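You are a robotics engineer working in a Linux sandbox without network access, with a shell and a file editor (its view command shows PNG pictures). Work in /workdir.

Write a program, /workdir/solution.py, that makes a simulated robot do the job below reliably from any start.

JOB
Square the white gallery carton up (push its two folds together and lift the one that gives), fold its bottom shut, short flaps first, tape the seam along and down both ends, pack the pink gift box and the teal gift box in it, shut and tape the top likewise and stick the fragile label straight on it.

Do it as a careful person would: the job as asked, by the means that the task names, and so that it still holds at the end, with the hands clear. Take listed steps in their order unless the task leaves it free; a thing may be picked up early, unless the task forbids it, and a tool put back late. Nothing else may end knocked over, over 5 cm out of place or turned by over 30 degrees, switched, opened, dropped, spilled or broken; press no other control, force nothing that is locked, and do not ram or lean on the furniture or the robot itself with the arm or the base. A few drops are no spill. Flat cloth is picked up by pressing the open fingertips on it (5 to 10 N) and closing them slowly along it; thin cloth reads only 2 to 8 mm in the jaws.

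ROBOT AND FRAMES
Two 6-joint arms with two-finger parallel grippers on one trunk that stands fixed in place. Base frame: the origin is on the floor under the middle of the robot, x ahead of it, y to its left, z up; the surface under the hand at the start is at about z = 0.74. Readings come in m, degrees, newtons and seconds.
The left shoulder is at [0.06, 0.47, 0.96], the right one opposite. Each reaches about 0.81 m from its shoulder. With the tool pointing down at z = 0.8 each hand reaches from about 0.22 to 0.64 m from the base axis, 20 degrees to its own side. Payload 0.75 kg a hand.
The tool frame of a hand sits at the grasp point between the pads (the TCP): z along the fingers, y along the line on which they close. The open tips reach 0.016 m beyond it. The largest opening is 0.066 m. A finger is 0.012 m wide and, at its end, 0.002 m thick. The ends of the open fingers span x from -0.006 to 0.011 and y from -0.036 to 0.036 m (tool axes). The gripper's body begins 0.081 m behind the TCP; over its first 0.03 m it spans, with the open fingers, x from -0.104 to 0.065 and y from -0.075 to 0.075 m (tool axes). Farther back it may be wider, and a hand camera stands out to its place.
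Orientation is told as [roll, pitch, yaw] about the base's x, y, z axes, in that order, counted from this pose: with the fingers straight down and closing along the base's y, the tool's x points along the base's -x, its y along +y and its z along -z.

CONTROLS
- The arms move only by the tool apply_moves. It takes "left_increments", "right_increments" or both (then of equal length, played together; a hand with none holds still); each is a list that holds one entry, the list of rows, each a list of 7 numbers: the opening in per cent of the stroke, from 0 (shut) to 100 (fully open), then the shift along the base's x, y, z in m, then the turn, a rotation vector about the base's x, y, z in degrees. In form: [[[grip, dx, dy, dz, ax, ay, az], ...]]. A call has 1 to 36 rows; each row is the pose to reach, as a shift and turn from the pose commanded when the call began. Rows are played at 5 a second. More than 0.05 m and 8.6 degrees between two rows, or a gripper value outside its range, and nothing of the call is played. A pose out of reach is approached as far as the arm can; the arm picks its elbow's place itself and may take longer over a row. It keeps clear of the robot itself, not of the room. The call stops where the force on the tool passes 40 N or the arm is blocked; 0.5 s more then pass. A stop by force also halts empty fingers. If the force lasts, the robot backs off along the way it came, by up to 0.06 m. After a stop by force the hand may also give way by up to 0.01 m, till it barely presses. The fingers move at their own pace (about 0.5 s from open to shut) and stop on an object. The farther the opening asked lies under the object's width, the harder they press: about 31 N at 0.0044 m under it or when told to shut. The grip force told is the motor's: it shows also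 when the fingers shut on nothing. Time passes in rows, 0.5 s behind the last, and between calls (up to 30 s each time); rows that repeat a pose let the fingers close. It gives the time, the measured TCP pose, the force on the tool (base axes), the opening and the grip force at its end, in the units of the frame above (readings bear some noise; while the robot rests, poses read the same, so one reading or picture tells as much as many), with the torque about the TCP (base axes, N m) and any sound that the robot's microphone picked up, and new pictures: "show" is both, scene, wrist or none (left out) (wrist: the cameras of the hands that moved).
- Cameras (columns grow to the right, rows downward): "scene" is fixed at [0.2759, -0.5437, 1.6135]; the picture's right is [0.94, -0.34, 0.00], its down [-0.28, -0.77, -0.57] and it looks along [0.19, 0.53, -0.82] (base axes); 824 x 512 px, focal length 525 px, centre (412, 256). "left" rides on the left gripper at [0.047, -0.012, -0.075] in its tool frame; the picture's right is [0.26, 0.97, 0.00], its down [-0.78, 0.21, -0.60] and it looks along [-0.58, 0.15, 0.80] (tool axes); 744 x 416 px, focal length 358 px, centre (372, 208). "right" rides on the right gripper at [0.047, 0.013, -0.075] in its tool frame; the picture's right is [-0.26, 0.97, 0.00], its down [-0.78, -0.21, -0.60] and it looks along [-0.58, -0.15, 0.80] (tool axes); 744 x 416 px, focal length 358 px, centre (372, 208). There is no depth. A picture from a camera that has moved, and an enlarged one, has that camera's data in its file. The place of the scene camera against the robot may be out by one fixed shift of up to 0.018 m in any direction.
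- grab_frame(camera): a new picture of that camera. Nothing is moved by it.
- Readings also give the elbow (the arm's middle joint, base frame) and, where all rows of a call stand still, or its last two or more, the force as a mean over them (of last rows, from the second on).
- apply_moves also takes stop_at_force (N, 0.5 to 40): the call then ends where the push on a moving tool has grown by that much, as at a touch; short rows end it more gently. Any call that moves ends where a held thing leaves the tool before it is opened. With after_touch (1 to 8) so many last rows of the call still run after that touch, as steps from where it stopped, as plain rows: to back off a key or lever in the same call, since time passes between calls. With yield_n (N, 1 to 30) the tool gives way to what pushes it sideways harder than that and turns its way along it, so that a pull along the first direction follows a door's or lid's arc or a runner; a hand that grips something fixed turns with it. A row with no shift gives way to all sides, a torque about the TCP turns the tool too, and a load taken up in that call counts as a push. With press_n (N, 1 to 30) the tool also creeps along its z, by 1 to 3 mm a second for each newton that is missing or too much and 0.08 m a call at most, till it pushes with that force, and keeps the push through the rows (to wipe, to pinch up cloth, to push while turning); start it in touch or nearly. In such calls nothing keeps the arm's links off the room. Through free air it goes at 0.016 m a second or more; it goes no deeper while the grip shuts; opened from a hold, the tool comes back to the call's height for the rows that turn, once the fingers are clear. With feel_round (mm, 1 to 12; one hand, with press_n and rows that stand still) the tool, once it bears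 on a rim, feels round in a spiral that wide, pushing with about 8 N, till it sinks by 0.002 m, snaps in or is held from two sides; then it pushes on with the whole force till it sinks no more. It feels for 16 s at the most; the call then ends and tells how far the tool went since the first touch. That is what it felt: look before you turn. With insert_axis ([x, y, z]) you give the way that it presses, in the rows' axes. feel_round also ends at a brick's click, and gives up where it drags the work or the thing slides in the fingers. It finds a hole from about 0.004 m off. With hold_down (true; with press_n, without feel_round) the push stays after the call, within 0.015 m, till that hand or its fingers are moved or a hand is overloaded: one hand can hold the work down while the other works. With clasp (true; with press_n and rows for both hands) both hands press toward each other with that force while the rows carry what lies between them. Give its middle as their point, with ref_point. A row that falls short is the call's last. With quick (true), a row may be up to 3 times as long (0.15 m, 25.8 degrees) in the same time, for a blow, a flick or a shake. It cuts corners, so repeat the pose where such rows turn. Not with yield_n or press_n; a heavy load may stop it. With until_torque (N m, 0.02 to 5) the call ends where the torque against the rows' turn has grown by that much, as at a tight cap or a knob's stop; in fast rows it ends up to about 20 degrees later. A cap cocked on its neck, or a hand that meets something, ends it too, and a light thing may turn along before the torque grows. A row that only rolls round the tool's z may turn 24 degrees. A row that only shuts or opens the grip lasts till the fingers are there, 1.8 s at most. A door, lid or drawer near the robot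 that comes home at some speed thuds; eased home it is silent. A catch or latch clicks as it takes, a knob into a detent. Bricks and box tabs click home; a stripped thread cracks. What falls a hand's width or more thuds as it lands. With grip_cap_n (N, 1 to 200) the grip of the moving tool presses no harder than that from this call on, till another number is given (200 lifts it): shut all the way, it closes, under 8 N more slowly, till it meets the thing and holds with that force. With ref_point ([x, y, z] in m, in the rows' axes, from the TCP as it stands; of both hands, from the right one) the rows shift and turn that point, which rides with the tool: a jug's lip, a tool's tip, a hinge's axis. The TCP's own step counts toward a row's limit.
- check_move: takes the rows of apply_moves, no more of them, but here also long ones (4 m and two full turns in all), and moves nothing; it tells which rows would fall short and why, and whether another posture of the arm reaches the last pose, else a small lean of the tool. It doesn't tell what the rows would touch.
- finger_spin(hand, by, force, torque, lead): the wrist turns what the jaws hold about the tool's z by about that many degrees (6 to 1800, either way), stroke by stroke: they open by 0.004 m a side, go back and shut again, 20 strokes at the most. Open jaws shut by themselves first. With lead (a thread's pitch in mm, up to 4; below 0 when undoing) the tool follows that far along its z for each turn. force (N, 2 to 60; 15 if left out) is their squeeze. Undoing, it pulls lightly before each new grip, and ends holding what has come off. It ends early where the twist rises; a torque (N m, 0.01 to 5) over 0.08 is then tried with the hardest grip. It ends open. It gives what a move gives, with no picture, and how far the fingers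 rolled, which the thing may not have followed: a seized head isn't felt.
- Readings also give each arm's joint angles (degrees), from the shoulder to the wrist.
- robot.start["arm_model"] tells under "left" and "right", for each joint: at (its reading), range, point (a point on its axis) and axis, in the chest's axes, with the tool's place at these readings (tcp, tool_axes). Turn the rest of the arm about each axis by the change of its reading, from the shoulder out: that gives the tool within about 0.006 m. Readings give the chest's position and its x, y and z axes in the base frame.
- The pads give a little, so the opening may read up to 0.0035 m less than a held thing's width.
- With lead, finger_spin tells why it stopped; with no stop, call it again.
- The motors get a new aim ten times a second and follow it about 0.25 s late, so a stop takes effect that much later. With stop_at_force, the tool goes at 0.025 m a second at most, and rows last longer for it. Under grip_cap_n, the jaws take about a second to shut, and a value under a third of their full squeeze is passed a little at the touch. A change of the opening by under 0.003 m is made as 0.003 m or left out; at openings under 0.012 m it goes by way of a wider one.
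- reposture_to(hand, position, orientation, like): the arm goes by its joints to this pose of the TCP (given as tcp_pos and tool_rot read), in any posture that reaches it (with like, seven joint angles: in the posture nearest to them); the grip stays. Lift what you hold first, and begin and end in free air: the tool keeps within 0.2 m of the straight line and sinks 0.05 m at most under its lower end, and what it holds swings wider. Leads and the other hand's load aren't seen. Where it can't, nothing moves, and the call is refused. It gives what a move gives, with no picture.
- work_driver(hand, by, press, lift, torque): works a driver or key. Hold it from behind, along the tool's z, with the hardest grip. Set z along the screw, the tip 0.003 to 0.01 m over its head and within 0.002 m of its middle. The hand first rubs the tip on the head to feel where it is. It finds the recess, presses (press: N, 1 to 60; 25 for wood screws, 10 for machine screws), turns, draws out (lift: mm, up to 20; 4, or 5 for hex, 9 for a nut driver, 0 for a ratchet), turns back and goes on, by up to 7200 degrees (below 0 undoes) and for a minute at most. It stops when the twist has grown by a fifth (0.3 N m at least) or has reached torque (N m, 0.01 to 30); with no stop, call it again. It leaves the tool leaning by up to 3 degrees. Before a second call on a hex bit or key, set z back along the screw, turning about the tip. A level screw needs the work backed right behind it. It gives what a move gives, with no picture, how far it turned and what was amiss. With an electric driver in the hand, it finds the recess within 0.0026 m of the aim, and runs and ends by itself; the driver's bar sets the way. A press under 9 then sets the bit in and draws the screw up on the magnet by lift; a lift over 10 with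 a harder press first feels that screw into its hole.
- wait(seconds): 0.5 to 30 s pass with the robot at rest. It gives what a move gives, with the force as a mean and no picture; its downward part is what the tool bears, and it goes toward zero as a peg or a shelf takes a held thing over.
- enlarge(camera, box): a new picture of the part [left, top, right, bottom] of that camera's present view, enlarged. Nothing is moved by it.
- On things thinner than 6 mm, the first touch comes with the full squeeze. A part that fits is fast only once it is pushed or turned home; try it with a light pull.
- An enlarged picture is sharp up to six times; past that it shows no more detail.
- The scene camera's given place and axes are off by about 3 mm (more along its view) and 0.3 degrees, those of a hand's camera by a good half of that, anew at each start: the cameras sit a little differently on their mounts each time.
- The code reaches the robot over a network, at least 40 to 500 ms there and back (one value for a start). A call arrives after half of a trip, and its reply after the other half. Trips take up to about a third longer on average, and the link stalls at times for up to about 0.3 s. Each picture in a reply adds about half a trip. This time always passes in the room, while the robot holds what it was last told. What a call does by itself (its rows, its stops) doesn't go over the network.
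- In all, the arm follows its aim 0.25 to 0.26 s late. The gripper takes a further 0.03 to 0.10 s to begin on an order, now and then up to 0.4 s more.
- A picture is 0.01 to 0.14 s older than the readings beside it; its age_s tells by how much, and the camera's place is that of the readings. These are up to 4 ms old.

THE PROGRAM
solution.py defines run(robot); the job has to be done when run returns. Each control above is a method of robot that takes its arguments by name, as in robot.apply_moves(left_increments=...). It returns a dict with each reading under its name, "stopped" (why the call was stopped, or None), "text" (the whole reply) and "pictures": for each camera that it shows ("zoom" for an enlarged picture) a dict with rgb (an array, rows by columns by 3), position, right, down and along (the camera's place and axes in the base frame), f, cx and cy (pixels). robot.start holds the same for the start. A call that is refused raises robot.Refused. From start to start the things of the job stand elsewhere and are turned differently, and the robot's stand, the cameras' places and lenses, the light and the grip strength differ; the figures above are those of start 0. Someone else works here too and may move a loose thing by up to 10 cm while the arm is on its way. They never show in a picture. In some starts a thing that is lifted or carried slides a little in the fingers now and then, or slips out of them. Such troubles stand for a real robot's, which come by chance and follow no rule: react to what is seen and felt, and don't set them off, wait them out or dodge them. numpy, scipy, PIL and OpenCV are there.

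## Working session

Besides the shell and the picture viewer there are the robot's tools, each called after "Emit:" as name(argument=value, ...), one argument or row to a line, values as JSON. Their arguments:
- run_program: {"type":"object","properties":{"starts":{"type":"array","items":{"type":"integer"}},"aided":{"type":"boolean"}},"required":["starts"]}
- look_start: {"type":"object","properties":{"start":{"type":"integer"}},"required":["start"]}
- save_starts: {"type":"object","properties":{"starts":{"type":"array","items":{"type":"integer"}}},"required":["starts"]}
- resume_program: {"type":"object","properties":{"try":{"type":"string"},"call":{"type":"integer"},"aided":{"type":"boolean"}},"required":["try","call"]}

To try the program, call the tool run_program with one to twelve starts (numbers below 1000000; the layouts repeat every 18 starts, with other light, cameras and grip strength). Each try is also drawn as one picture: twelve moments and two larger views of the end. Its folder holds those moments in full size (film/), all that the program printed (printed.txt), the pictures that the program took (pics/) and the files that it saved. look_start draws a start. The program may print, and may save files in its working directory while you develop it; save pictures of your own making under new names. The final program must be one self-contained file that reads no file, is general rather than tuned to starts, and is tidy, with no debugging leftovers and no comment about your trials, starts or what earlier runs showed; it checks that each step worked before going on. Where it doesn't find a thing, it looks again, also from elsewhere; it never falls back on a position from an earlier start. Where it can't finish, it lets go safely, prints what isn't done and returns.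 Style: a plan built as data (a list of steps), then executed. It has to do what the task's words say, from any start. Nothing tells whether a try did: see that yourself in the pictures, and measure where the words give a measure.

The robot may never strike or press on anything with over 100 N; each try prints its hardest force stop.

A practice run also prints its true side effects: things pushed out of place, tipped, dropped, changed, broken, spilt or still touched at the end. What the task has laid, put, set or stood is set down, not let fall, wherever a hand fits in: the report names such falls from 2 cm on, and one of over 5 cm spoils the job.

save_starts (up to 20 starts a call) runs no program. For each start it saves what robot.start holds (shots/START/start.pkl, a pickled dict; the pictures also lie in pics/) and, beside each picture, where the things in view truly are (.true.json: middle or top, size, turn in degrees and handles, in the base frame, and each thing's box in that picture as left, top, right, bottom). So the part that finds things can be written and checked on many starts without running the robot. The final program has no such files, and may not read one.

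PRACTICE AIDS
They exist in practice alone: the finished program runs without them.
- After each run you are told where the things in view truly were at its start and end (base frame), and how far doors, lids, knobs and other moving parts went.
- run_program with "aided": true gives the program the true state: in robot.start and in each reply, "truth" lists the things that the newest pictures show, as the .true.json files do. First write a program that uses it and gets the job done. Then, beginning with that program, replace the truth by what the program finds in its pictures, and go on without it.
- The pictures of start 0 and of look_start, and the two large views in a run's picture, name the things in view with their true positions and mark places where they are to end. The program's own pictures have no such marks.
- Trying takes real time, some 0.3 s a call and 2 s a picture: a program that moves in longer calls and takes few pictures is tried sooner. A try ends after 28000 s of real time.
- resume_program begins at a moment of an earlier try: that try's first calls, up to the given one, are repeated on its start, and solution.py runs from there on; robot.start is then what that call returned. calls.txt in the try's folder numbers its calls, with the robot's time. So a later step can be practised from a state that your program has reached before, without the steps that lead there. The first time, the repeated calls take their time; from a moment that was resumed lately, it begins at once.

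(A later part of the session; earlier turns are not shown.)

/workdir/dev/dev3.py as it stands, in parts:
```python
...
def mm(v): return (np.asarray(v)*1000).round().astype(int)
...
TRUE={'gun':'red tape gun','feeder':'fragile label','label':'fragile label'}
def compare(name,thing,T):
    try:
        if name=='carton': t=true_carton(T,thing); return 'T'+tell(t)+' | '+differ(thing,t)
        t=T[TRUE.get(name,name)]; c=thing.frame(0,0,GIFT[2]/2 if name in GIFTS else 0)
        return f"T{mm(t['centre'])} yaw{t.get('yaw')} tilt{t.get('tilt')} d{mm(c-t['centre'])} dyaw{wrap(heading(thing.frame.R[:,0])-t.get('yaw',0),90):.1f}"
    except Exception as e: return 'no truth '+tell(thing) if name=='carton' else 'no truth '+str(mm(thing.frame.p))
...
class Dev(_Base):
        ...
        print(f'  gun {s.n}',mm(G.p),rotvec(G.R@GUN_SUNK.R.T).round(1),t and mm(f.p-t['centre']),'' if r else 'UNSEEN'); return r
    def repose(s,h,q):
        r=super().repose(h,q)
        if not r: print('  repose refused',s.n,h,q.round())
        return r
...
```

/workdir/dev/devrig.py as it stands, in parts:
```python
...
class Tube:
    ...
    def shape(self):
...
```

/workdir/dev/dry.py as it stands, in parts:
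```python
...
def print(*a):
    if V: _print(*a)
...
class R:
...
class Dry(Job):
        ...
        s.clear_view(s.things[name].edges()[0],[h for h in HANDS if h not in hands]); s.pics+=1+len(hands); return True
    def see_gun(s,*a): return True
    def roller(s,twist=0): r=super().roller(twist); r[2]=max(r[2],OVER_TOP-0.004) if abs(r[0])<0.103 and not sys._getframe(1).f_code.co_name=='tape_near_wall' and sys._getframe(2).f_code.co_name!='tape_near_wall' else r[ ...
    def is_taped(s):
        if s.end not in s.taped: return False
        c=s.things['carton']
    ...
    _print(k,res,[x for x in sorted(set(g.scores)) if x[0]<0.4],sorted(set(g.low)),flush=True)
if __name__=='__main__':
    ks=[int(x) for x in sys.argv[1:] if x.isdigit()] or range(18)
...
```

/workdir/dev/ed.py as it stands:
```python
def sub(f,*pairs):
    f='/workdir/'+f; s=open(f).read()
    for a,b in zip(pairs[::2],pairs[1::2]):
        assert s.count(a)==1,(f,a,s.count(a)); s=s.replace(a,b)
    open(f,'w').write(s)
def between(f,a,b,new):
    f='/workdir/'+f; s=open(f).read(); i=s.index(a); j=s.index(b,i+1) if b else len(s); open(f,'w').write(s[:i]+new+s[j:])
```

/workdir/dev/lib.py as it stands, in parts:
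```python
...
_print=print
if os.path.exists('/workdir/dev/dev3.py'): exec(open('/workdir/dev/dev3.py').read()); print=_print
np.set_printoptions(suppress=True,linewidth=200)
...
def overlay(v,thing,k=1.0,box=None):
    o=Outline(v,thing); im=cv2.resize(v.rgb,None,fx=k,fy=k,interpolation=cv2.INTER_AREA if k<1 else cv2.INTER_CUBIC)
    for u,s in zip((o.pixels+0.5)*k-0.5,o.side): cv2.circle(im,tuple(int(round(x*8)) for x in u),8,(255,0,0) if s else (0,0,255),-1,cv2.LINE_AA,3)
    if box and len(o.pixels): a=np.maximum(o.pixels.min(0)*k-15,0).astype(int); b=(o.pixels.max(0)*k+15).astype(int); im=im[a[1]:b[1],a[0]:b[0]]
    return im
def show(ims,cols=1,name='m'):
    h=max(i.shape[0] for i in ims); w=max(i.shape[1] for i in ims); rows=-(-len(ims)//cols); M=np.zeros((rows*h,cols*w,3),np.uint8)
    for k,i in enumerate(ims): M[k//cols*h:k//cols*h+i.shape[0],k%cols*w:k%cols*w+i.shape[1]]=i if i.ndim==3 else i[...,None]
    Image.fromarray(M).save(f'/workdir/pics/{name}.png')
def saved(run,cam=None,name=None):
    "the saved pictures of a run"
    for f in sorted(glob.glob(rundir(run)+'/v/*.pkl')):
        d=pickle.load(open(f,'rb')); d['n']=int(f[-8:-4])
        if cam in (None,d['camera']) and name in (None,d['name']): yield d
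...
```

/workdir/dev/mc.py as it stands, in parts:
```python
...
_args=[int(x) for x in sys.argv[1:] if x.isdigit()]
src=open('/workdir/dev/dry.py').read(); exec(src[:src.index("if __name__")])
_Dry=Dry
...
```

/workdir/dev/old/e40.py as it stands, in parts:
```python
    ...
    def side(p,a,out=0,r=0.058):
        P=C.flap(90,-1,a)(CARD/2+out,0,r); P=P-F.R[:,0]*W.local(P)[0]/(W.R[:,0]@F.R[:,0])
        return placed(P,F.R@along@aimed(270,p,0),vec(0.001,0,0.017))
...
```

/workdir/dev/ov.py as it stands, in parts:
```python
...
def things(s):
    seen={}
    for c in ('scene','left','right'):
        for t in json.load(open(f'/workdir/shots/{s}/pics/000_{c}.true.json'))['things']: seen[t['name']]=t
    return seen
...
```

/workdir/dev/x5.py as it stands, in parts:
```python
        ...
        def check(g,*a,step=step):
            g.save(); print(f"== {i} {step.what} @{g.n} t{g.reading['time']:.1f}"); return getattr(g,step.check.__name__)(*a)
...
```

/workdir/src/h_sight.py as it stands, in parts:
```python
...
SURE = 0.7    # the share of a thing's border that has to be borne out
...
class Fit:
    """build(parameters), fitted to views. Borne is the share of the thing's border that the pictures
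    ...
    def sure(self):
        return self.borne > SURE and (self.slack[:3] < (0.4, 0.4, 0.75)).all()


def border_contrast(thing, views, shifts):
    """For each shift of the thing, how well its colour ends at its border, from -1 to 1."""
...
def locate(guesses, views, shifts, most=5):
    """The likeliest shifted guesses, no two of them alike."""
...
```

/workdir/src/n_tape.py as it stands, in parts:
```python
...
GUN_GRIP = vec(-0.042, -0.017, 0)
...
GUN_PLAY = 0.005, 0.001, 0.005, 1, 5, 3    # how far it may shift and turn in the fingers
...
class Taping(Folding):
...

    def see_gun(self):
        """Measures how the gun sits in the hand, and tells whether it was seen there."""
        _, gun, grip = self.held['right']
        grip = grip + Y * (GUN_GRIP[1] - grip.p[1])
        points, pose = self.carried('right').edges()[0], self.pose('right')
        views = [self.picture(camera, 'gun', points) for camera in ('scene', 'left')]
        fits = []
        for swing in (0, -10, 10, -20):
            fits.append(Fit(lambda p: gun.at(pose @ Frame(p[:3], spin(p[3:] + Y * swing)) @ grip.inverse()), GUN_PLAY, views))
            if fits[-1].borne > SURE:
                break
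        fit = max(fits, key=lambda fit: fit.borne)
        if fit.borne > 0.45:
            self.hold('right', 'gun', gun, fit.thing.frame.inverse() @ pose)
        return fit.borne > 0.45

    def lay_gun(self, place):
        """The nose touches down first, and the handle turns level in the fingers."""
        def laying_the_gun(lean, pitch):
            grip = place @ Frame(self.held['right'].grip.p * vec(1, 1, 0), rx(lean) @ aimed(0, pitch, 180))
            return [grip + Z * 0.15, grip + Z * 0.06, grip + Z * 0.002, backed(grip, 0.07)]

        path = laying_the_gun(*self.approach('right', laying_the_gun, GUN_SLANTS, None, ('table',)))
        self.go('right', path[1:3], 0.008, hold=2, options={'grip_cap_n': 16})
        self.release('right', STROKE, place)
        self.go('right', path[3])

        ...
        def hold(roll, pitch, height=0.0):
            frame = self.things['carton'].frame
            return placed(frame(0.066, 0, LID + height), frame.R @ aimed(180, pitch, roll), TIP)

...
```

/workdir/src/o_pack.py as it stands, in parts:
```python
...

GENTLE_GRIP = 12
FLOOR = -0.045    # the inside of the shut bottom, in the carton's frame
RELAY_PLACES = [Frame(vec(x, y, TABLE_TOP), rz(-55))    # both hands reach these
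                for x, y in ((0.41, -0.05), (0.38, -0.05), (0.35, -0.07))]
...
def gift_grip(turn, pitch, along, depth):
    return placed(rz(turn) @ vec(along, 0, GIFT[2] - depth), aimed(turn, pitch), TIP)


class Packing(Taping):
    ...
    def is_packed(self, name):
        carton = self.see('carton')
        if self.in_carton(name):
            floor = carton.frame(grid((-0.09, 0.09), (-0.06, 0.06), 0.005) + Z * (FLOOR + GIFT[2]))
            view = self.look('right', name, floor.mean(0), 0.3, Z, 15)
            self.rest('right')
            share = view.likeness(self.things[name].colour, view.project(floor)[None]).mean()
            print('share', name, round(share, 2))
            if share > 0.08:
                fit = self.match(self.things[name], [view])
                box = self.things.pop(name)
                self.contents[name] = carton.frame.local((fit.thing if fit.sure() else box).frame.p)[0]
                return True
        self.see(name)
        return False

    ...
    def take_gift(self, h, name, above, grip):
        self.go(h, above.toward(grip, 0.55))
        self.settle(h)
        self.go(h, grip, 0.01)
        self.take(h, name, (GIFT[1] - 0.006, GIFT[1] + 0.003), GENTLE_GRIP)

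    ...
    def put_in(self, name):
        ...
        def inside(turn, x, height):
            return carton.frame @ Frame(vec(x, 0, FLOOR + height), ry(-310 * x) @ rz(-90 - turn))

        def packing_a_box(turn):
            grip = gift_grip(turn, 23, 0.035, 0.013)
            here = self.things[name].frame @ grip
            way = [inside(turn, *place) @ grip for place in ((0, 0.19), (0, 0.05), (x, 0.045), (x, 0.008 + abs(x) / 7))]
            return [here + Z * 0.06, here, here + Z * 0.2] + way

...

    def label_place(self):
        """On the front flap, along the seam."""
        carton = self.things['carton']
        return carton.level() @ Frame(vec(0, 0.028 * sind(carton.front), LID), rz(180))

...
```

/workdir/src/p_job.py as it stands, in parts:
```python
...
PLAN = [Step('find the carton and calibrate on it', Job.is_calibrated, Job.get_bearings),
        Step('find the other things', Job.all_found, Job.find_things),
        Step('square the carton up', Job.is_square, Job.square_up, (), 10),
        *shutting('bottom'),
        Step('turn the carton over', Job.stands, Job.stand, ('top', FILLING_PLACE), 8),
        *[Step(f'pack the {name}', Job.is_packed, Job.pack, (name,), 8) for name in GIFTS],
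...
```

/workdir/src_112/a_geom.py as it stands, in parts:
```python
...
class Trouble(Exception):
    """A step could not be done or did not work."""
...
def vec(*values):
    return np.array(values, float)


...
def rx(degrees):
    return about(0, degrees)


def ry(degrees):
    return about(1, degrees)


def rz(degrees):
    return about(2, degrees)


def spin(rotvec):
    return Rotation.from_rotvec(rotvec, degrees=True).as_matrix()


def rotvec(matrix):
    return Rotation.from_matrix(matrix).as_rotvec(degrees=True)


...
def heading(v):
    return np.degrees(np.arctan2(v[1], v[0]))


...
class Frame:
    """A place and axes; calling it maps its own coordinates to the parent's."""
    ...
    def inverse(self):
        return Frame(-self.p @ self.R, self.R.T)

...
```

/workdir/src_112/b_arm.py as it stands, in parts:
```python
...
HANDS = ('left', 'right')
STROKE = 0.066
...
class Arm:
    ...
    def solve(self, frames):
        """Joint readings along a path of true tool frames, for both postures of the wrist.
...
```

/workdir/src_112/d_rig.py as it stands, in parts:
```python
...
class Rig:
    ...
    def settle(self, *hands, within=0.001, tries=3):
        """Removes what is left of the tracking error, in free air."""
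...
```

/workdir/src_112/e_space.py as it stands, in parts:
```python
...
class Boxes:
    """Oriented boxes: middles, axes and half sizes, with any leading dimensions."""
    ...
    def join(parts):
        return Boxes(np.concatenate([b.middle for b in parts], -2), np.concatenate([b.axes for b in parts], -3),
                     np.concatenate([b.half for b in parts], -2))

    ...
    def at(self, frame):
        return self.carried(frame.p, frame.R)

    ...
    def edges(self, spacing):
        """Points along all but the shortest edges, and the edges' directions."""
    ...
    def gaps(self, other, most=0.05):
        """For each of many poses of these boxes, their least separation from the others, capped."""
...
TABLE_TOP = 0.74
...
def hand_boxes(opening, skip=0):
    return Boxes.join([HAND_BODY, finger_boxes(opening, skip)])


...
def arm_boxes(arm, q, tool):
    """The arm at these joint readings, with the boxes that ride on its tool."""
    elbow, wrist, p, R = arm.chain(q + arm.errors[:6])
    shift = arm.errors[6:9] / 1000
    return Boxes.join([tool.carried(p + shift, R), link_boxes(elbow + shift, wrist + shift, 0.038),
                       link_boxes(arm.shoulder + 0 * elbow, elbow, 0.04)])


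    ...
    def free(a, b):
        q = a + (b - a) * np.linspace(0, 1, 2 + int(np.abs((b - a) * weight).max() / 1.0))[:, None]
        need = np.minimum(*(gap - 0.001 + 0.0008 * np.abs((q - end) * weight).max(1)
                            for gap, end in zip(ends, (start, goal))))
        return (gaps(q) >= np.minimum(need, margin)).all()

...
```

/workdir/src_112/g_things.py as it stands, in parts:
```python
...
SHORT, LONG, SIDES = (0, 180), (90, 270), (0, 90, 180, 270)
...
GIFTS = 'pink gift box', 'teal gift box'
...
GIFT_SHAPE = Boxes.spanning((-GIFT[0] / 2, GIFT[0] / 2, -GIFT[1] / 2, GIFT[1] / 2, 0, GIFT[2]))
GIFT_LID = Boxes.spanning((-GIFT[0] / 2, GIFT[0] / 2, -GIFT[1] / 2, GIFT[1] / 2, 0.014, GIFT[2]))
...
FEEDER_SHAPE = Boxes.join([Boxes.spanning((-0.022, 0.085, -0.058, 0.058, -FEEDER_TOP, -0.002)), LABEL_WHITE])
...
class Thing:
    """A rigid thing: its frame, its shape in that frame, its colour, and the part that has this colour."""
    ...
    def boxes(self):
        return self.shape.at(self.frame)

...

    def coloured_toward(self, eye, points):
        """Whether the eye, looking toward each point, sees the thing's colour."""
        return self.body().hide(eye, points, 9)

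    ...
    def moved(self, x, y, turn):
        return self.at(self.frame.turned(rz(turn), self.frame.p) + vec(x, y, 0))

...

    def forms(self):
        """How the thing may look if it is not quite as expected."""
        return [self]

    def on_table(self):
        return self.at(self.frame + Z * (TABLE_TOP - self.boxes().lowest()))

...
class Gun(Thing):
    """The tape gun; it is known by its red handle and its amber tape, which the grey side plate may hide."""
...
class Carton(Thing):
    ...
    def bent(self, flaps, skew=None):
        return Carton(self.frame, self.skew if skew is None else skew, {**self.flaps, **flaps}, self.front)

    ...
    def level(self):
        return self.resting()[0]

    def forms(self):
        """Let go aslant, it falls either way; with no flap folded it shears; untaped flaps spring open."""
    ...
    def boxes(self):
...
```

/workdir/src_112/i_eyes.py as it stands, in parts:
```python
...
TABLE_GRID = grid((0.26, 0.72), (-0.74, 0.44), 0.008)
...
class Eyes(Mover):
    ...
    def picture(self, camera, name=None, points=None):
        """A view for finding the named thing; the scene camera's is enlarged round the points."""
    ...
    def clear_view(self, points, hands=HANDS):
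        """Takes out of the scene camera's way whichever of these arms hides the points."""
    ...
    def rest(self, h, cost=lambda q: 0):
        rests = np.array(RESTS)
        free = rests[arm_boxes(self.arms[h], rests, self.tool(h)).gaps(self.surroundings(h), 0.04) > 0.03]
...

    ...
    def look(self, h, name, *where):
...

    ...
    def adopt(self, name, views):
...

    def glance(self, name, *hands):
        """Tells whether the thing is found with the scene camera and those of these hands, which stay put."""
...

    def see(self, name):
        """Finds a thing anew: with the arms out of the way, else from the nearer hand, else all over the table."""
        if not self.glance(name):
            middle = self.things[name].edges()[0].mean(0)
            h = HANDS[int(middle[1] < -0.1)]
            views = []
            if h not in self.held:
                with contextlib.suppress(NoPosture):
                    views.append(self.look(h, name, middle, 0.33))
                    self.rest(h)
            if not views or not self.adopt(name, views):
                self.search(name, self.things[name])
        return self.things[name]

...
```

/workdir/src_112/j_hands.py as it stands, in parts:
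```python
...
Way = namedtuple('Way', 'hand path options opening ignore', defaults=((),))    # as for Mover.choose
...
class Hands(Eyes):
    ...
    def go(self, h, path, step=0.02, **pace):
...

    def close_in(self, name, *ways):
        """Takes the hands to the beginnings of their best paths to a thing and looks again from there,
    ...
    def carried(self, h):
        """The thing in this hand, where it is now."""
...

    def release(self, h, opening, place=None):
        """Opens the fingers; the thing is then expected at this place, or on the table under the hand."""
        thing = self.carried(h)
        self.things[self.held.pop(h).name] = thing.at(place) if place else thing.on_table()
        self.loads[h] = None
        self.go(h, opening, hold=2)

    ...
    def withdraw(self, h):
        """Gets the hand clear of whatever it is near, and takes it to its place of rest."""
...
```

Emit:
resume_program(
  try="116_start28",
  call=398,
  aided=true,
)

```text
start 28: the program ran to its end; ended at 977 s after 85 calls; force stops 0; side effects: none; picture: runs/117_start28/film.png
truly, at the start (base frame, m): white gallery carton middle [0.47, -0.07, 0.742], turned -90.0 degrees; pink gift box middle [0.384, 0.211, 0.757], turned -86.0 degrees; white gallery carton inside top [0.425, -0.07, 0.813], turned -90.0 degrees; teal gift box middle [0.47, 0.209, 0.757], turned -83.0 degrees; fragile label middle [0.586, 0.203, 0.815], turned -84.0 degrees; white gallery carton left bottom flap middle [0.388, -0.04, 0.748], turned to 0.0 degrees (shut 90.0, open 0.0); white gallery carton front bottom flap middle [0.384, -0.07, 0.742], turned to 0.0 degrees (shut 90.0, open 0.0); white gallery carton back bottom flap middle [0.384, -0.21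, 0.751], turned to 0.0 degrees (shut 90.0, open 0.0); white gallery carton left wall middle [0.47, -0.04, 0.748], turned to 2.0 degrees (shut 90.0, open 0.0); label feeder middle [0.612, 0.205, 0.777], turned -84.0 degrees; white gallery carton right bottom flap middle [0.388, -0.24, 0.744], turned to -0.0 degrees (shut 90.0, open 0.0); white gallery carton back wall middle [0.47, -0.21, 0.751], turned to 178.0 degrees (shut 90.0, open 0.0); white gallery carton right wall middle [0.47, -0.24, 0.744], turned to 2.0 degrees (shut 90.0, open 0.0); white gallery carton left top flap middle [0.552, -0.04, 0.748], turned to 0.0 degrees (shut 90.0, open 0.0); white gallery carton front top flap middle [0.556, -0.07, 0.742], turned to 0.0 degrees (shut 90.0, open 0.0); white gallery carton back top flap middle [0.556, -0.21, 0.751], turned to 0.0 degrees (shut 90.0, open 0.0)
truly, at the end (base frame, m): white gallery carton middle [0.503, -0.24, 0.792], turned -65.0 degrees; pink gift box middle [0.463, -0.314, 0.767], turned -156.0 degrees; teal gift box middle [0.433, -0.254, 0.766], turned -154.0 degrees; fragile label middle [0.586, 0.203, 0.815], turned -84.0 degrees; white gallery carton back top flap middle [0.374, -0.303, 0.879], turned to -0.2 degrees (shut 90.0, open 0.0); white gallery carton right top flap middle [0.482, -0.364, 0.875], turned to -0.0 degrees (shut 90.0, open 0.0); white gallery carton back wall middle [0.374, -0.303, 0.792], turned to 90.8 degrees (shut 90.0, open 0.0); white gallery carton right wall middle [0.482, -0.364, 0.792], turned to 89.2 degrees (shut 90.0, open 0.0); white gallery carton left top flap middle [0.399, -0.187, 0.874], turned to 13.6 degrees (shut 90.0, open 0.0); white gallery carton front top flap middle [0.503, -0.24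, 0.879], turned to 1.1 degrees (shut 90.0, open 0.0); white gallery carton left wall middle [0.395, -0.18, 0.792], turned to 89.2 degrees (shut 90.0, open 0.0); white gallery carton left bottom flap middle [0.411, -0.212, 0.747], turned to 92.5 degrees (shut 90.0, open 0.0); red tape gun middle [0.509, -0.55, 0.769], turned -18.0 degrees; white gallery carton front bottom flap middle [0.471, -0.255, 0.742], turned to 90.6 degrees (shut 90.0, open 0.0); label feeder middle [0.612, 0.205, 0.777], turned -84.0 degrees
truly, parts that move: white gallery carton left bottom flap turns from 90 (shut) to 0 (open) degrees: 0 at the start, 0 to 158.6 on the way, 92.5 at the end; white gallery carton front bottom flap turns from 90 (shut) to 0 (open) degrees: 0 at the start, -1.4 to 90.8 on the way, 90.6 at the end; white gallery carton back bottom flap turns from 90 (shut) to 0 (open) degrees: 0 at the start, -1 to 90.9 on the way, 90.5 at the end; white gallery carton left wall turns from 90 (shut) to 0 (open) degrees: 2 at the start, 2 to 135 on the way, 89.2 at the end; white gallery carton right bottom flap turns from 90 (shut) to 0 (open) degrees: -0 at the start, -0 to 155.2 on the way, 92.5 at the end; white gallery carton back wall turns from 90 (shut) to 0 (open) degrees: 178 at the start, 45 to 178 on the way, 90.8 at the end; white gallery carton right wall turns from 90 (shut) to 0 (open) degrees: 2 at the start, 2 to 135 on the way, 89.2 at the end; white gallery carton left top flap turns from 90 (shut) to 0 (open) degrees: 0 at the start, 0 to 35.5 on the way, 13.6 at the end
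```

```bash
cd /workdir; dev/log 117_start28 100 190 | grep -v "^  see"; cat > /tmp/v.py <<'E'
exec(open('/workdir/dev/lib.py').read())
ims=[cv2.resize(d['view'].rgb,(400,250)) for d in saved('117_start28',name='trace')]
show(ims[:12],4)
E
python3 /tmp/v.py
```

```text
#### 117_start28
resumed (np.float64(0.0009), -116, '/workdir/runs/116_start28/st/398.pkl')
== 8 pack the pink gift box @398 t832.9
   402 r packing_a_box [180]
 trace 412 put_in:2297 [ 439 -271  792] psi115 up1.00 sk1 [14,0,0,1] [96,91,94,91] [('pink', [-1, -3, 160], 1), ('teal', [421, -233, -35], 0)]
  [412] t=857 r p[ 0.4672 -0.2547  0.9719] e[ 0  1 -5] F[10.9  6.5 -0.3] w0.0554 g9.9
 trace 417 put_in:2299 [ 439 -271  792] psi115 up1.00 sk1 [14,0,0,1] [96,91,94,91] [('pink', [-2, -4, 26], 0), ('teal', [421, -233, -35], 0)]
  [417] t=863 r p[ 0.4686 -0.2558  0.8384] e[ 0 -1  1] F[ 0.6 -0.5  4.2] w0.0554 g10.0
 trace 419 put_in:2300 [ 439 -271  792] psi115 up1.00 sk1 [14,0,0,1] [96,91,94,91] [('pink', [-37, -4, -9], 13), ('teal', [421, -233, -35], 0)]
  [419] t=867 r p[ 0.4822 -0.2827  0.8019] e[-1  2  2] F[ 0.4 -0.3  3.6] w0.0554 g10.4
 trace 421 release:1500 [ 439 -272  792] psi115 up1.00 sk1 [14,0,0,1] [95,91,93,91] [('pink', [-43, -5, -25], 3), ('teal', [421, -233, -36], 0)]
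  [421] t=869 r p[ 0.482  -0.2826  0.8017] e[-1  2  1] F[-0.5  0.  -1.1] w0.0626 g0.1
 trace 423 put_in:2302 [ 439 -272  792] psi115 up1.00 sk1 [14,0,0,1] [95,91,93,91] [('pink', [-43, -5, -25], 3), ('teal', [421, -233, -36], 0)]
  [423] t=874 r p[ 0.4663 -0.2559  0.9757] e[-1 -1 -2] F[ 1.1  1.3 -6.5] w0.0626 g0.1
== 8 pack the pink gift box @424 t876.4
share pink gift box 0.27
== 9 pack the teal gift box @430 t889.0
   435 l relaying_a_box [0, 30, -0.035]
 trace 448 release:1500 [ 439 -271  792] psi115 up1.00 sk1 [14,0,0,1] [95,91,93,91] [('pink', [-43, -5, -25], 3), ('teal', [211, -68, -36], 0)]
  [448] t=916 r p[ 0.2866 -0.5998  0.9665] e[0 1 4] F[ 2.9 -1.3 -1.4] w0.066 g0.2
== 9 pack the teal gift box @450 t920.6
   454 r packing_a_box [180]
 trace 466 put_in:2297 [ 439 -272  792] psi115 up1.00 sk1 [14,0,0,1] [95,91,93,91] [('pink', [-43, -5, -25], 3), ('teal', [-3, -2, 162], 0)]
  [466] t=946 r p[ 0.4689 -0.256   0.9741] e[ 1  1 -4] F[11.8  5.1  1.1] w0.0551 g12.9
 trace 470 put_in:2299 [ 439 -272  792] psi115 up1.00 sk1 [14,0,0,1] [95,91,93,91] [('pink', [-43, -5, -25], 3), ('teal', [-1, -2, 24], 0)]
  [470] t=952 r p[ 0.4679 -0.2549  0.8367] e[ 0  1 -1] F[0.5 1.1 4. ] w0.0551 g12.6
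 trace 472 put_in:2300 [ 439 -272  792] psi115 up1.00 sk1 [14,0,0,1] [95,91,93,91] [('pink', [-43, -5, -25], 3), ('teal', [20, -2, -14], 7)]
  [472] t=955 r p[ 0.4605 -0.2394  0.7983] e[0 0 0] F[ 0.9 -0.6  3.6] w0.0551 g12.5
 trace 474 release:1500 [ 439 -272  792] psi115 up1.00 sk1 [14,0,0,1] [93,90,93,91] [('pink', [-49, -4, -25], 3), ('teal', [18, -2, -26], 10)]
  [474] t=957 r p[ 0.4602 -0.2392  0.7979] e[-1  0 -1] F[3.5 0.3 0.5] w0.0622 g0.5
 trace 476 put_in:2302 [ 439 -272  792] psi115 up1.00 sk1 [14,0,0,1] [92,90,92,91] [('pink', [-49, -4, -25], 3), ('teal', [18, -2, -26], 10)]
  [476] t=962 r p[ 0.4661 -0.2571  0.9778] e[-2  0  0] F[ 0.6  0.3 -6.8] w0.0622 g0.1
== 9 pack the teal gift box @477 t964.4
share teal gift box 0.25
finished 976.7
end call 483 real 156 cpu 5
```

View /workdir/pics/m.png

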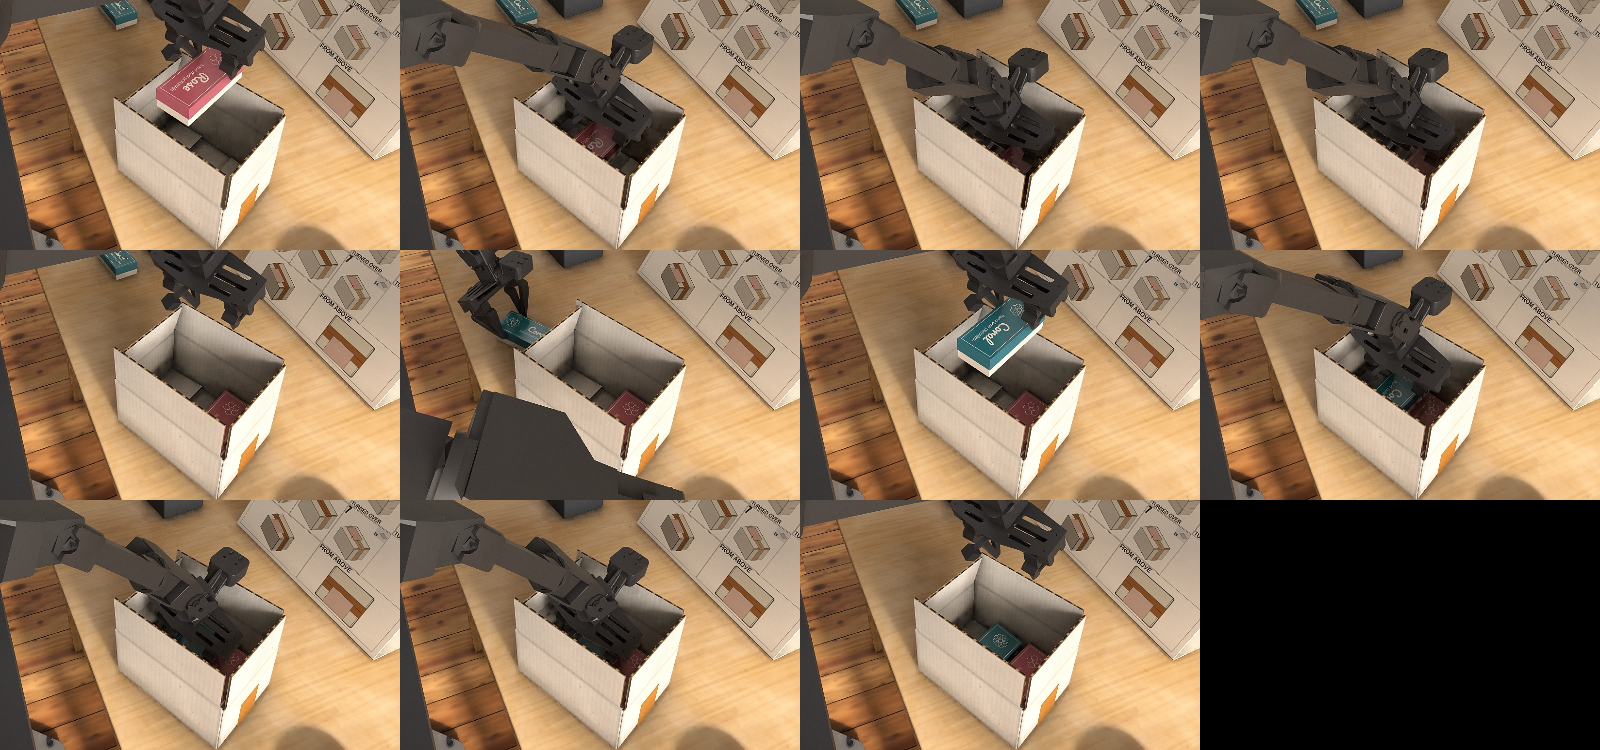

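```bash
cd /workdir; python3 - <<'E'
exec(open('/workdir/dev/ed.py').read())
s=open('src/i_eyes.py').read()
i=s.index("    def see(self, name):")
s=s[:i]+'''    def inspect(self, name):
        """Tells whether the thing is found with the camera of the nearer hand that is free."""
        middle = self.things[name].edges()[0].mean(0)
        for h in sorted(set(HANDS) - set(self.held), key=lambda h: self.arms[h].side * (-0.1 - middle[1])):
            with contextlib.suppress(NoPosture):
                view = self.look(h, name, middle, 0.33)
                self.rest(h)
                return self.adopt(name, [view])
        return False

    def see(self, name):
        """Finds a thing anew: with the arms out of the way, else from a hand, else all over the table."""
        if not self.glance(name) and not self.inspect(name):
            self.search(name, self.things[name])
        return self.things[name]

    def search(self, name, thing):
        """Looks for a thing all over the table, with the scene camera and then with those of the hands.
        A find that is not plain has to be borne out by a second look."""
        table, known = TABLE_GRID + Z * TABLE_TOP, dict(self.things)
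        guesses = [form.moved(0, 0, turn) for form in thing.forms() for turn in range(-thing.period // 2, thing.period // 2, 10)]
        guesses = [guess.at(guess.frame - guess.frame.p * vec(1, 1, 0)) for guess in guesses]
        for camera, y in (('scene', 0), ('right', -0.5), ('left', 0.2), ('right', -0.2), ('left', 0)):
            if camera == 'scene':
                self.clear_view(table)
                view = self.picture('scene', name, table)
            else:
                view = self.look(camera, name, vec(0.47, y, TABLE_TOP), 0.36)
                self.rest(camera)
            fits = [Fit(guess.varied, guess.spread, [view]) for guess in locate(guesses, [view], TABLE_GRID)]
            finds = [(border_contrast(fit.thing, [view], np.zeros((1, 3)))[0], fit) for fit in fits if fit.sure()]
            for contrast, fit in sorted(finds, key=lambda find: -find[0] - find[1].merit)[:2]:
                self.things[name] = fit.thing
                if contrast > 0.5 and fit.borne > 0.85 or self.inspect(name):
                    return
                self.things = dict(known)
        raise Trouble(f'the {name} was not found')
'''
open('src/i_eyes.py','w').write(s)
E
cat > /tmp/v.py <<'E'
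exec(open('/workdir/dev/lib.py').read())
def f(run):
    out=[]
    W={n:Thing(Frame(Z*TABLE_TOP),GIFT_SHAPE,n.split()[0],GIFT_LID,180) for n in GIFTS}; W['gun']=Gun(Frame(Z*0)).on_table(); W['feeder']=Thing(Frame(Z*0),FEEDER_SHAPE,'grey').on_table()
    for d in saved(run):
        if d['n']>75: break
        n=d['name']
        if n not in W or n in d['things']: continue
        v=d['view']; t=W[n]; t=t.at(t.frame-t.frame.p*vec(1,1,0)); guesses=[t.moved(0,0,a) for a in range(-t.period//2,t.period//2,10)]
        T=d['truth'].get(TRUE.get(n,n)); R=[]
        for g in locate(guesses,[v],TABLE_GRID):
            ft=Fit(g.varied,g.spread,[v])
            if ft.borne>0.55:
                ok=T is not None and np.linalg.norm(ft.thing.frame.p[:2]-T['centre'][:2])<0.025
                R.append(f"{'+' if ok else 'X'}{'s' if ft.sure() else ''}{ft.borne:.2f}/{border_contrast(ft.thing,[v],np.zeros((1,3)))[0]:.2f}")
        out.append(f"{n[:4]}-{d['camera'][0]} "+' '.join(dict.fromkeys(R[:4])))
    _print(run,' | '.join(out),flush=True)
import multiprocessing as mp
with mp.Pool(2) as p: p.map(f,[x.split('/')[-1] for x in sorted(glob.glob('/workdir/runs/11[26]_*'))],1)
E
python3 /tmp/v.py
```

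```text
112_start18 pink-s +s0.87/0.61 | teal-s +s1.00/0.83 +0.61/0.40 +s0.76/0.48 | gun-s +s1.00/0.55 +s1.00/0.56 +0.55/0.45 | feed-s +s1.00/0.79 Xs0.84/0.56 X0.67/0.48
112_start21 
112_start19 pink-s +s1.00/0.83 +0.59/0.43 +0.60/0.42 | teal-s +s1.00/0.83 +s0.98/0.83 +0.68/0.43 | gun-s  | gun-r +s0.99/0.72 X0.64/0.37 | feed-s +s1.00/0.81 Xs0.85/0.69 X0.67/0.49
112_start22 pink-s +s1.00/0.83 +0.60/0.40 +s0.75/0.49 | teal-s +s0.98/0.82 | gun-s +0.61/0.45 +s1.00/0.34 +s0.99/0.37 | feed-s +s1.00/0.80 X0.66/0.57 Xs0.75/0.54 +s0.99/0.80
112_start23 pink-s +s1.00/0.82 | teal-s +s0.98/0.82 +s0.99/0.82 +0.60/0.38 X0.56/0.26 | gun-s Xs0.70/0.47 +s1.00/0.37 | feed-s +s1.00/0.78 Xs0.88/0.73 Xs0.73/0.49
112_start29 pink-s X0.56/0.30 | pink-r  | pink-l +s0.97/0.55 Xs0.72/0.40 X0.62/0.22 | teal-s +s0.99/0.82 +s1.00/0.82 +s0.73/0.49 X0.61/0.33 | gun-s +s1.00/0.57 +0.57/0.43
112_start30 pink-s +s1.00/0.83 | teal-s +s1.00/0.83 +s0.96/0.82 +s0.99/0.83 +0.60/0.21 | gun-s X0.63/0.48 +s0.71/0.47 +s0.70/0.44 | feed-s +s1.00/0.80 Xs0.73/0.54 X0.65/0.47
112_start31 pink-s +s1.00/0.49 +s1.00/0.45 Xs0.86/0.34 +s1.00/0.47 | teal-s +s1.00/0.83 +s0.78/0.60 +0.57/0.27 | gun-s +s0.99/0.57 X0.60/0.26 +s0.88/0.57 | feed-s +s1.00/0.80 Xs0.87/0.66 X0.65/0.50
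112_start33 pink-s +s1.00/0.83 +0.59/0.42 | teal-s +s1.00/0.83 +0.57/0.35 +0.65/0.41 | gun-s  | gun-r +s1.00/0.61 | feed-s +s1.00/0.79 Xs0.81/0.65 X0.63/0.47
112_start35 pink-s +s1.00/0.83 +s0.95/0.82 | teal-s +s0.99/0.81 +0.57/0.33 +0.61/0.26 | gun-s +s0.71/0.45 +s1.00/0.43 +0.69/0.45 | feed-s +s1.00/0.81 Xs0.73/0.54 Xs0.82/0.64 X0.62/0.47
116_start20 pink-s +s1.00/0.83 +0.56/0.36 +0.55/0.35 | teal-s +s1.00/0.83 | gun-s +s0.76/0.42 +s0.75/0.41 | feed-s +s1.00/0.80 Xs0.73/0.48 X0.66/0.47 +s1.00/0.79
116_start21 pink-s +s1.00/0.82 +s1.00/0.81 +s0.75/0.49 +0.64/0.38 | teal-s +s1.00/0.83 +s0.99/0.83 +s0.71/0.54 | gun-s +0.70/0.49 +s1.00/0.35 | feed-s +s1.00/0.81 Xs0.79/0.57 Xs0.77/0.55
116_start24 pink-s +s1.00/0.73 Xs0.77/0.44 X0.69/0.44 | teal-s +s1.00/0.83 +s0.99/0.83 X0.66/0.31 | gun-s +s0.78/0.49 X0.57/0.42 X0.56/0.40 | feed-s +s1.00/0.83 X0.65/0.58 Xs0.70/0.60 X0.64/0.50
116_start25 pink-s +s1.00/0.83 +0.68/0.53 | teal-s +s0.99/0.81 +s0.72/0.55 | gun-s  | gun-r +s1.00/0.56 Xs0.95/0.37 X0.56/0.27 | feed-s +s1.00/0.81 Xs0.77/0.58 Xs0.81/0.66
116_start26 pink-s +s1.00/0.83 +s0.89/0.82 | teal-s +s1.00/0.83 +s0.99/0.83 | gun-s Xs0.76/0.34 +s0.71/0.48 Xs0.89/0.41 Xs0.74/0.31 | feed-s +s0.99/0.78 X0.68/0.61 X0.67/0.65
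116_start27 pink-s +s1.00/0.83 +0.57/0.40 | teal-s +s0.99/0.82 +s0.99/0.81 +s0.98/0.81 +0.60/0.34 | gun-s  | gun-r +s1.00/0.58 X0.57/0.36 | feed-s +s1.00/0.76 X0.67/0.51 Xs0.77/0.53
116_start28 pink-s +s1.00/0.83 | teal-s +s0.98/0.68 +s1.00/0.70 +0.61/0.48 +0.57/0.32 | gun-s  | gun-r +s0.98/0.58 +0.58/0.37 +s0.98/0.57 | feed-s +s1.00/0.78 Xs0.85/0.67 Xs0.74/0.49 +s0.99/0.78
116_start32 pink-s +s1.00/0.82 | teal-s +s1.00/0.81 | gun-s +0.68/0.50 X0.58/0.34 | gun-r +s0.98/0.59 X0.57/0.26 | feed-s +s1.00/0.80 X0.60/0.50
116_start34 pink-s +s1.00/0.83 +0.57/0.42 +s0.94/0.78 X0.57/0.37 | teal-s +s0.99/0.81 +0.65/0.41 | gun-s  | gun-r X0.70/0.61 +s0.95/0.60 +s0.95/0.58 | feed-s +s1.00/0.79 Xs0.74/0.64 Xs0.79/0.64 +s1.00/0.80
116_start48 pink-s +s1.00/0.83 +0.70/0.53 | teal-s +s0.99/0.82 +s0.99/0.81 +0.62/0.34 +0.63/0.32 | gun-s  | gun-r +s1.00/0.60 X0.61/0.35 | feed-s +s1.00/0.80 X0.69/0.59 X0.69/0.54 +0.70/0.46
```

```bash
cd /workdir; python3 - <<'E'
s=open('src/i_eyes.py').read()
a=s.index("            finds = [(border"); b=s.index("                self.things = dict(known)")
s=s[:a]+'''            for fit in sorted(filter(Fit.sure, fits), key=lambda fit: -fit.merit):
                self.things[name] = fit.thing
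                if fit.borne > 0.96 or self.inspect(name):
                    return
'''+s[b:]
open('src/i_eyes.py','w').write(s)

s=open('src/j_hands.py').read()
s=s.replace('''    def release(self, h, opening, place=None):''','''    def see_held(self, h, play, cameras, swings=(0,)):
        """Measures how a thing sits in the hand, and tells whether it was seen there.
        Play is how far it may have shifted and turned, in tool axes; it may also have swung about the pads."""
        name, thing, grip = self.held[h]
        points, pose = self.carried(h).edges()[0], self.pose(h)
        views = [self.picture(camera, name, points) for camera in cameras]
        fits = []
        for swing in swings:
            fits.append(Fit(lambda p: thing.at(pose @ Frame(p[:3], spin(p[3:] + Y * swing)) @ grip.inverse()), play, views))
            if fits[-1].borne > SURE:
                break
        fit = max(fits, key=lambda fit: fit.borne)
        if fit.borne > 0.45:
            self.hold(h, name, thing, fit.thing.frame.inverse() @ pose)
        return fit.borne > 0.45

    def release(self, h, opening, place=None):''')
open('src/j_hands.py','w').write(s)

s=open('src/n_tape.py').read()
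a=s.index("    def see_gun(self):"); b=s.index("    def lay_gun(self")
s=s[:a]+'''    def see_gun(self):
        _, gun, grip = self.held['right']
        self.hold('right', 'gun', gun, grip + Y * (GUN_GRIP[1] - grip.p[1]))
        return self.see_held('right', GUN_PLAY, ('scene', 'left'), (0, -10, 10, -20))

'''+s[b:]
open('src/n_tape.py','w').write(s)

s=open('src/o_pack.py').read()
s=s.replace('''        self.see('carton')
        if self.label_state == 'waiting':
            return False
        place = self.label_place()
''','''        carton = self.see('carton')
        self.things['carton'] = carton.bent(dict.fromkeys(carton.flaps, 90)).at(carton.level()).on_table()
        if self.label_state == 'waiting':
            return False
        place = self.label_place()
''')
a=s.index("        def packing_a_box(turn):"); b=s.index("    def label_place")
s=s[:a]+'''        def way_in(turn, grip):
            return [inside(turn, *place) @ grip for place in ((0, 0.19), (0, 0.05), (x, 0.045), (x, 0.005 + abs(x) / 7))]

        def packing_a_box(turn):
            grip = gift_grip(turn, 23, 0.035, 0.013)
            here = self.things[name].frame @ grip
            return [here + Z * 0.06, here, here + Z * 0.2] + way_in(turn, grip)

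        (turn,), = self.close_in(name, Way('right', packing_a_box, [(0,), (180,)], STROKE, ('carton',)))
        path = packing_a_box(turn)
        self.take_gift('right', name, *path[:2])
        self.go('right', path[2:4])
        self.settle('right')
        self.see_held('right', GIFT_PLAY, ('scene', 'right'), (0, -12, 12))
        self.adopt('carton', [self.picture('scene', 'carton', carton.edges()[0])])
        way = way_in(turn, self.held['right'].grip)
        self.go('right', way[0])
        self.settle('right')
        self.go('right', way[1], 0.01)
        self.go('right', way[2:], 0.005, turn=2)
        self.release('right', 0.062, inside(turn, x, 0))
        self.go('right', way[2::-1], 0.01)

'''+s[b:]
s=s.replace("            return carton.frame @ Frame(vec(x, 0, FLOOR + height), ry(-310 * x) @ rz(-90 - turn))","            return self.things['carton'].level() @ Frame(vec(x, 0, FLOOR + height), ry(-310 * x) @ rz(-90 - turn))")
s=s.replace("GENTLE_GRIP = 12\n","GENTLE_GRIP = 12\nGIFT_PLAY = 0.005, 0.001, 0.005, 1, 5, 1    # how far a gift box may shift and turn in the fingers\n")
open('src/o_pack.py','w').write(s)
s=open('dev/dev3.py').read()
s=s.replace("    def repose(s,h,q):","""    def see_held(s,h,*a):
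        n,_,G=s.held[h]; r=super().see_held(h,*a); H=s.held[h].grip
        if n!='gun': print(f'  held {s.n}',mm(H.p-G.p),rotvec(H.R@G.R.T).round(1),compare(n,s.held[h].thing.at(s.pose(h)@H.inverse()),s.truth),'' if r else 'UNSEEN')
        return r
    def repose(s,h,q):""")
open('dev/dev3.py','w').write(s)
s=open('dev/dry.py').read()
s=s.replace("    def see_gun(s,*a): return True","    def see_gun(s,*a): return True\n    def see_held(s,*a): return True\n    def adopt(s,*a): return True\n    def picture(s,*a): return None")
open('dev/dry.py','w').write(s)
E
cat > /tmp/b.py <<'E'
import sys; sys.argv+=['x']
src0=open("/workdir/dev/dry.py").read(); exec(src0[:src0.rindex("if __name__")])
g=Dry(5); g.scores=[]
for st in PLAN[2:8]:
    for a in range(7):
        if getattr(g,st.check.__name__)(*st.arguments): break
        getattr(g,st.act.__name__)(*st.arguments)
        for h in HANDS: g.withdraw(h)
carton=g.things['carton'].bent({(s,1):0 for s in SIDES})
for x in (-0.042,0.024,-0.024,0.042):
  for lift in (0.008,0.005,0.002):
    F=carton.frame @ Frame(vec(x, 0, FLOOR + lift+abs(x)/7), ry(-310 * x) @ rz(-90))@gift_grip(0,23,0.035,0.013)
    q=g.arms['right'].solve([F])[0]; b=arm_boxes(g.arms['right'],q,hand_boxes(0.062))
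    _print(x,lift,[int(mm(Boxes(b.middle[:,j:j+1],b.axes[:,j:j+1],b.half[:,j:j+1]).gaps(carton.boxes())[0])) for j in range(b.middle.shape[1])])
E
python3 /tmp/b.py
```

```text
-0.042 0.008 [9, 2, 2, 10, 26, 22, 28, 19, 31, 14, 30, 17, 22, 50]
-0.042 0.005 [9, -1, 2, 9, 23, 22, 28, 19, 31, 14, 30, 17, 19, 50]
-0.042 0.002 [9, -4, 2, 8, 20, 22, 28, 19, 31, 14, 30, 17, 17, 50]
0.024 0.008 [11, 4, 2, 12, 26, 26, 28, 28, 27, 31, 25, 30, 23, 50]
0.024 0.005 [11, 2, 2, 11, 26, 24, 28, 28, 27, 31, 25, 30, 21, 50]
0.024 0.002 [11, -1, 2, 10, 26, 21, 28, 28, 27, 31, 25, 30, 19, 50]
-0.024 0.008 [14, 4, 2, 12, 26, 26, 28, 28, 31, 25, 30, 26, 23, 50]
-0.024 0.005 [14, 2, 2, 11, 24, 26, 28, 28, 31, 25, 30, 26, 21, 50]
-0.024 0.002 [14, -1, 2, 10, 21, 26, 28, 28, 31, 25, 30, 26, 18, 50]
0.042 0.008 [4, 2, 2, 10, 26, 26, 21, 28, 14, 31, 14, 30, 23, 50]
0.042 0.005 [4, -1, 2, 9, 26, 23, 21, 28, 14, 31, 14, 30, 21, 50]
0.042 0.002 [4, -4, 2, 8, 26, 20, 21, 28, 14, 31, 14, 30, 18, 50]
```

```bash
cd /workdir; sed -i 's|(x, 0.005 + abs(x) / 7)|(x, 0.008 + abs(x) / 7)|' src/o_pack.py; python3 - <<'E'
s=open('src/g_things.py').read()
s=s.replace('''    def coloured_toward(self, eye, points):
        bright, dull =''','''    def forms(self):
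        """It lies on its side plate or, once dropped, on the other side."""
        return [self.at(Frame(self.frame.p, rz(heading(self.frame.R[:, 0])) @ rx(roll))).on_table() for roll in (0, 180)]

    def coloured_toward(self, eye, points):
        bright, dull =''')
open('src/g_things.py','w').write(s)
E
cat > /tmp/v.py <<'E'
exec(open('/workdir/dev/lib.py').read())
ims=[]
for d in saved('116_start25',name='gun'):
    if d['n'] in (581,584,590,606,610):
        _print(d['truth']['red tape gun'])
        v=d['view']; t=Gun(Frame(Z*0)); G=locate([f.moved(0,0,a) for f in t.forms() for a in range(-180,180,10)],[v],TABLE_GRID)
        F=sorted([Fit(g.varied,g.spread,[v]) for g in G],key=lambda f:-f.merit)
        _print(d['n'],[(mm(f.thing.frame.p).tolist(),round(heading(f.thing.frame.R[:,0])),round(f.thing.frame.R[2,2]),round(f.borne,2)) for f in F[:3]])
        T=t.at(Frame([.275,-.54,.767],rz(54)@rx(180))); f=Fit(T.varied,T.spread,[v]); _print('   at truth',mm(f.thing.frame.p),heading(f.thing.frame.R[:,0]).round(),f.borne,f.slack); ims.append(overlay(v,f.thing))
show(ims[:4],2)
E
python3 /tmp/v.py
```

```text
{'name': 'red tape gun', 'centre': [0.275, -0.54, 0.767], 'size': [0.307, 0.125, 0.058], 'yaw': 54.0, 'tilt': 174, 'foot_top_z': [0.721, 0.812], 'handles': [[0.206, -0.606, 0.758]], 'n': 581}
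581 [([405, -433, 769], -147, -1, np.float64(0.57)), ([407, -622, 769], 100, -1, np.float64(0.33)), ([268, -392, 769], -81, -1, np.float64(0.25))]
   at truth [ 268 -538  767] 54.0 0.7916666666666666 [0.06993672 0.11310269 0.15945108]
{'name': 'red tape gun', 'centre': [0.275, -0.54, 0.767], 'size': [0.307, 0.125, 0.058], 'yaw': 54.0, 'tilt': 174, 'foot_top_z': [0.721, 0.812], 'handles': [[0.206, -0.606, 0.758]], 'n': 584}
584 [([272, -735, 769], -48, 1, np.float64(0.55)), ([274, -548, 769], 57, -1, np.float64(0.52)), ([252, -520, 769], 45, -1, np.float64(0.55))]
   at truth [ 273 -548  767] 57.0 0.5483870967741935 [0.1499958  0.09265614 0.1674283 ]
{'name': 'red tape gun', 'centre': [0.275, -0.54, 0.767], 'size': [0.307, 0.125, 0.058], 'yaw': 54.0, 'tilt': 174, 'foot_top_z': [0.721, 0.812], 'handles': [[0.206, -0.606, 0.758]], 'n': 590}
590 [([429, -400, 769], -146, -1, np.float64(0.35)), ([390, -381, 769], -125, -1, np.float64(0.33)), ([433, -421, 769], -148, -1, np.float64(0.28))]
   at truth [ 266 -539  767] 53.0 0.967741935483871 [0.11366818 0.08697037 0.14717151]
{'name': 'red tape gun', 'centre': [0.275, -0.54, 0.767], 'size': [0.307, 0.125, 0.058], 'yaw': 54.0, 'tilt': 174, 'foot_top_z': [0.721, 0.812], 'handles': [[0.206, -0.606, 0.758]], 'n': 606}
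606 [([405, -432, 769], -146, -1, np.float64(0.43)), ([265, -395, 769], -80, -1, np.float64(0.19)), ([476, -534, 769], -179, 1, np.float64(0.0))]
   at truth [ 268 -538  767] 54.0 0.9130434782608695 [0.07018847 0.11340722 0.1760575 ]
```

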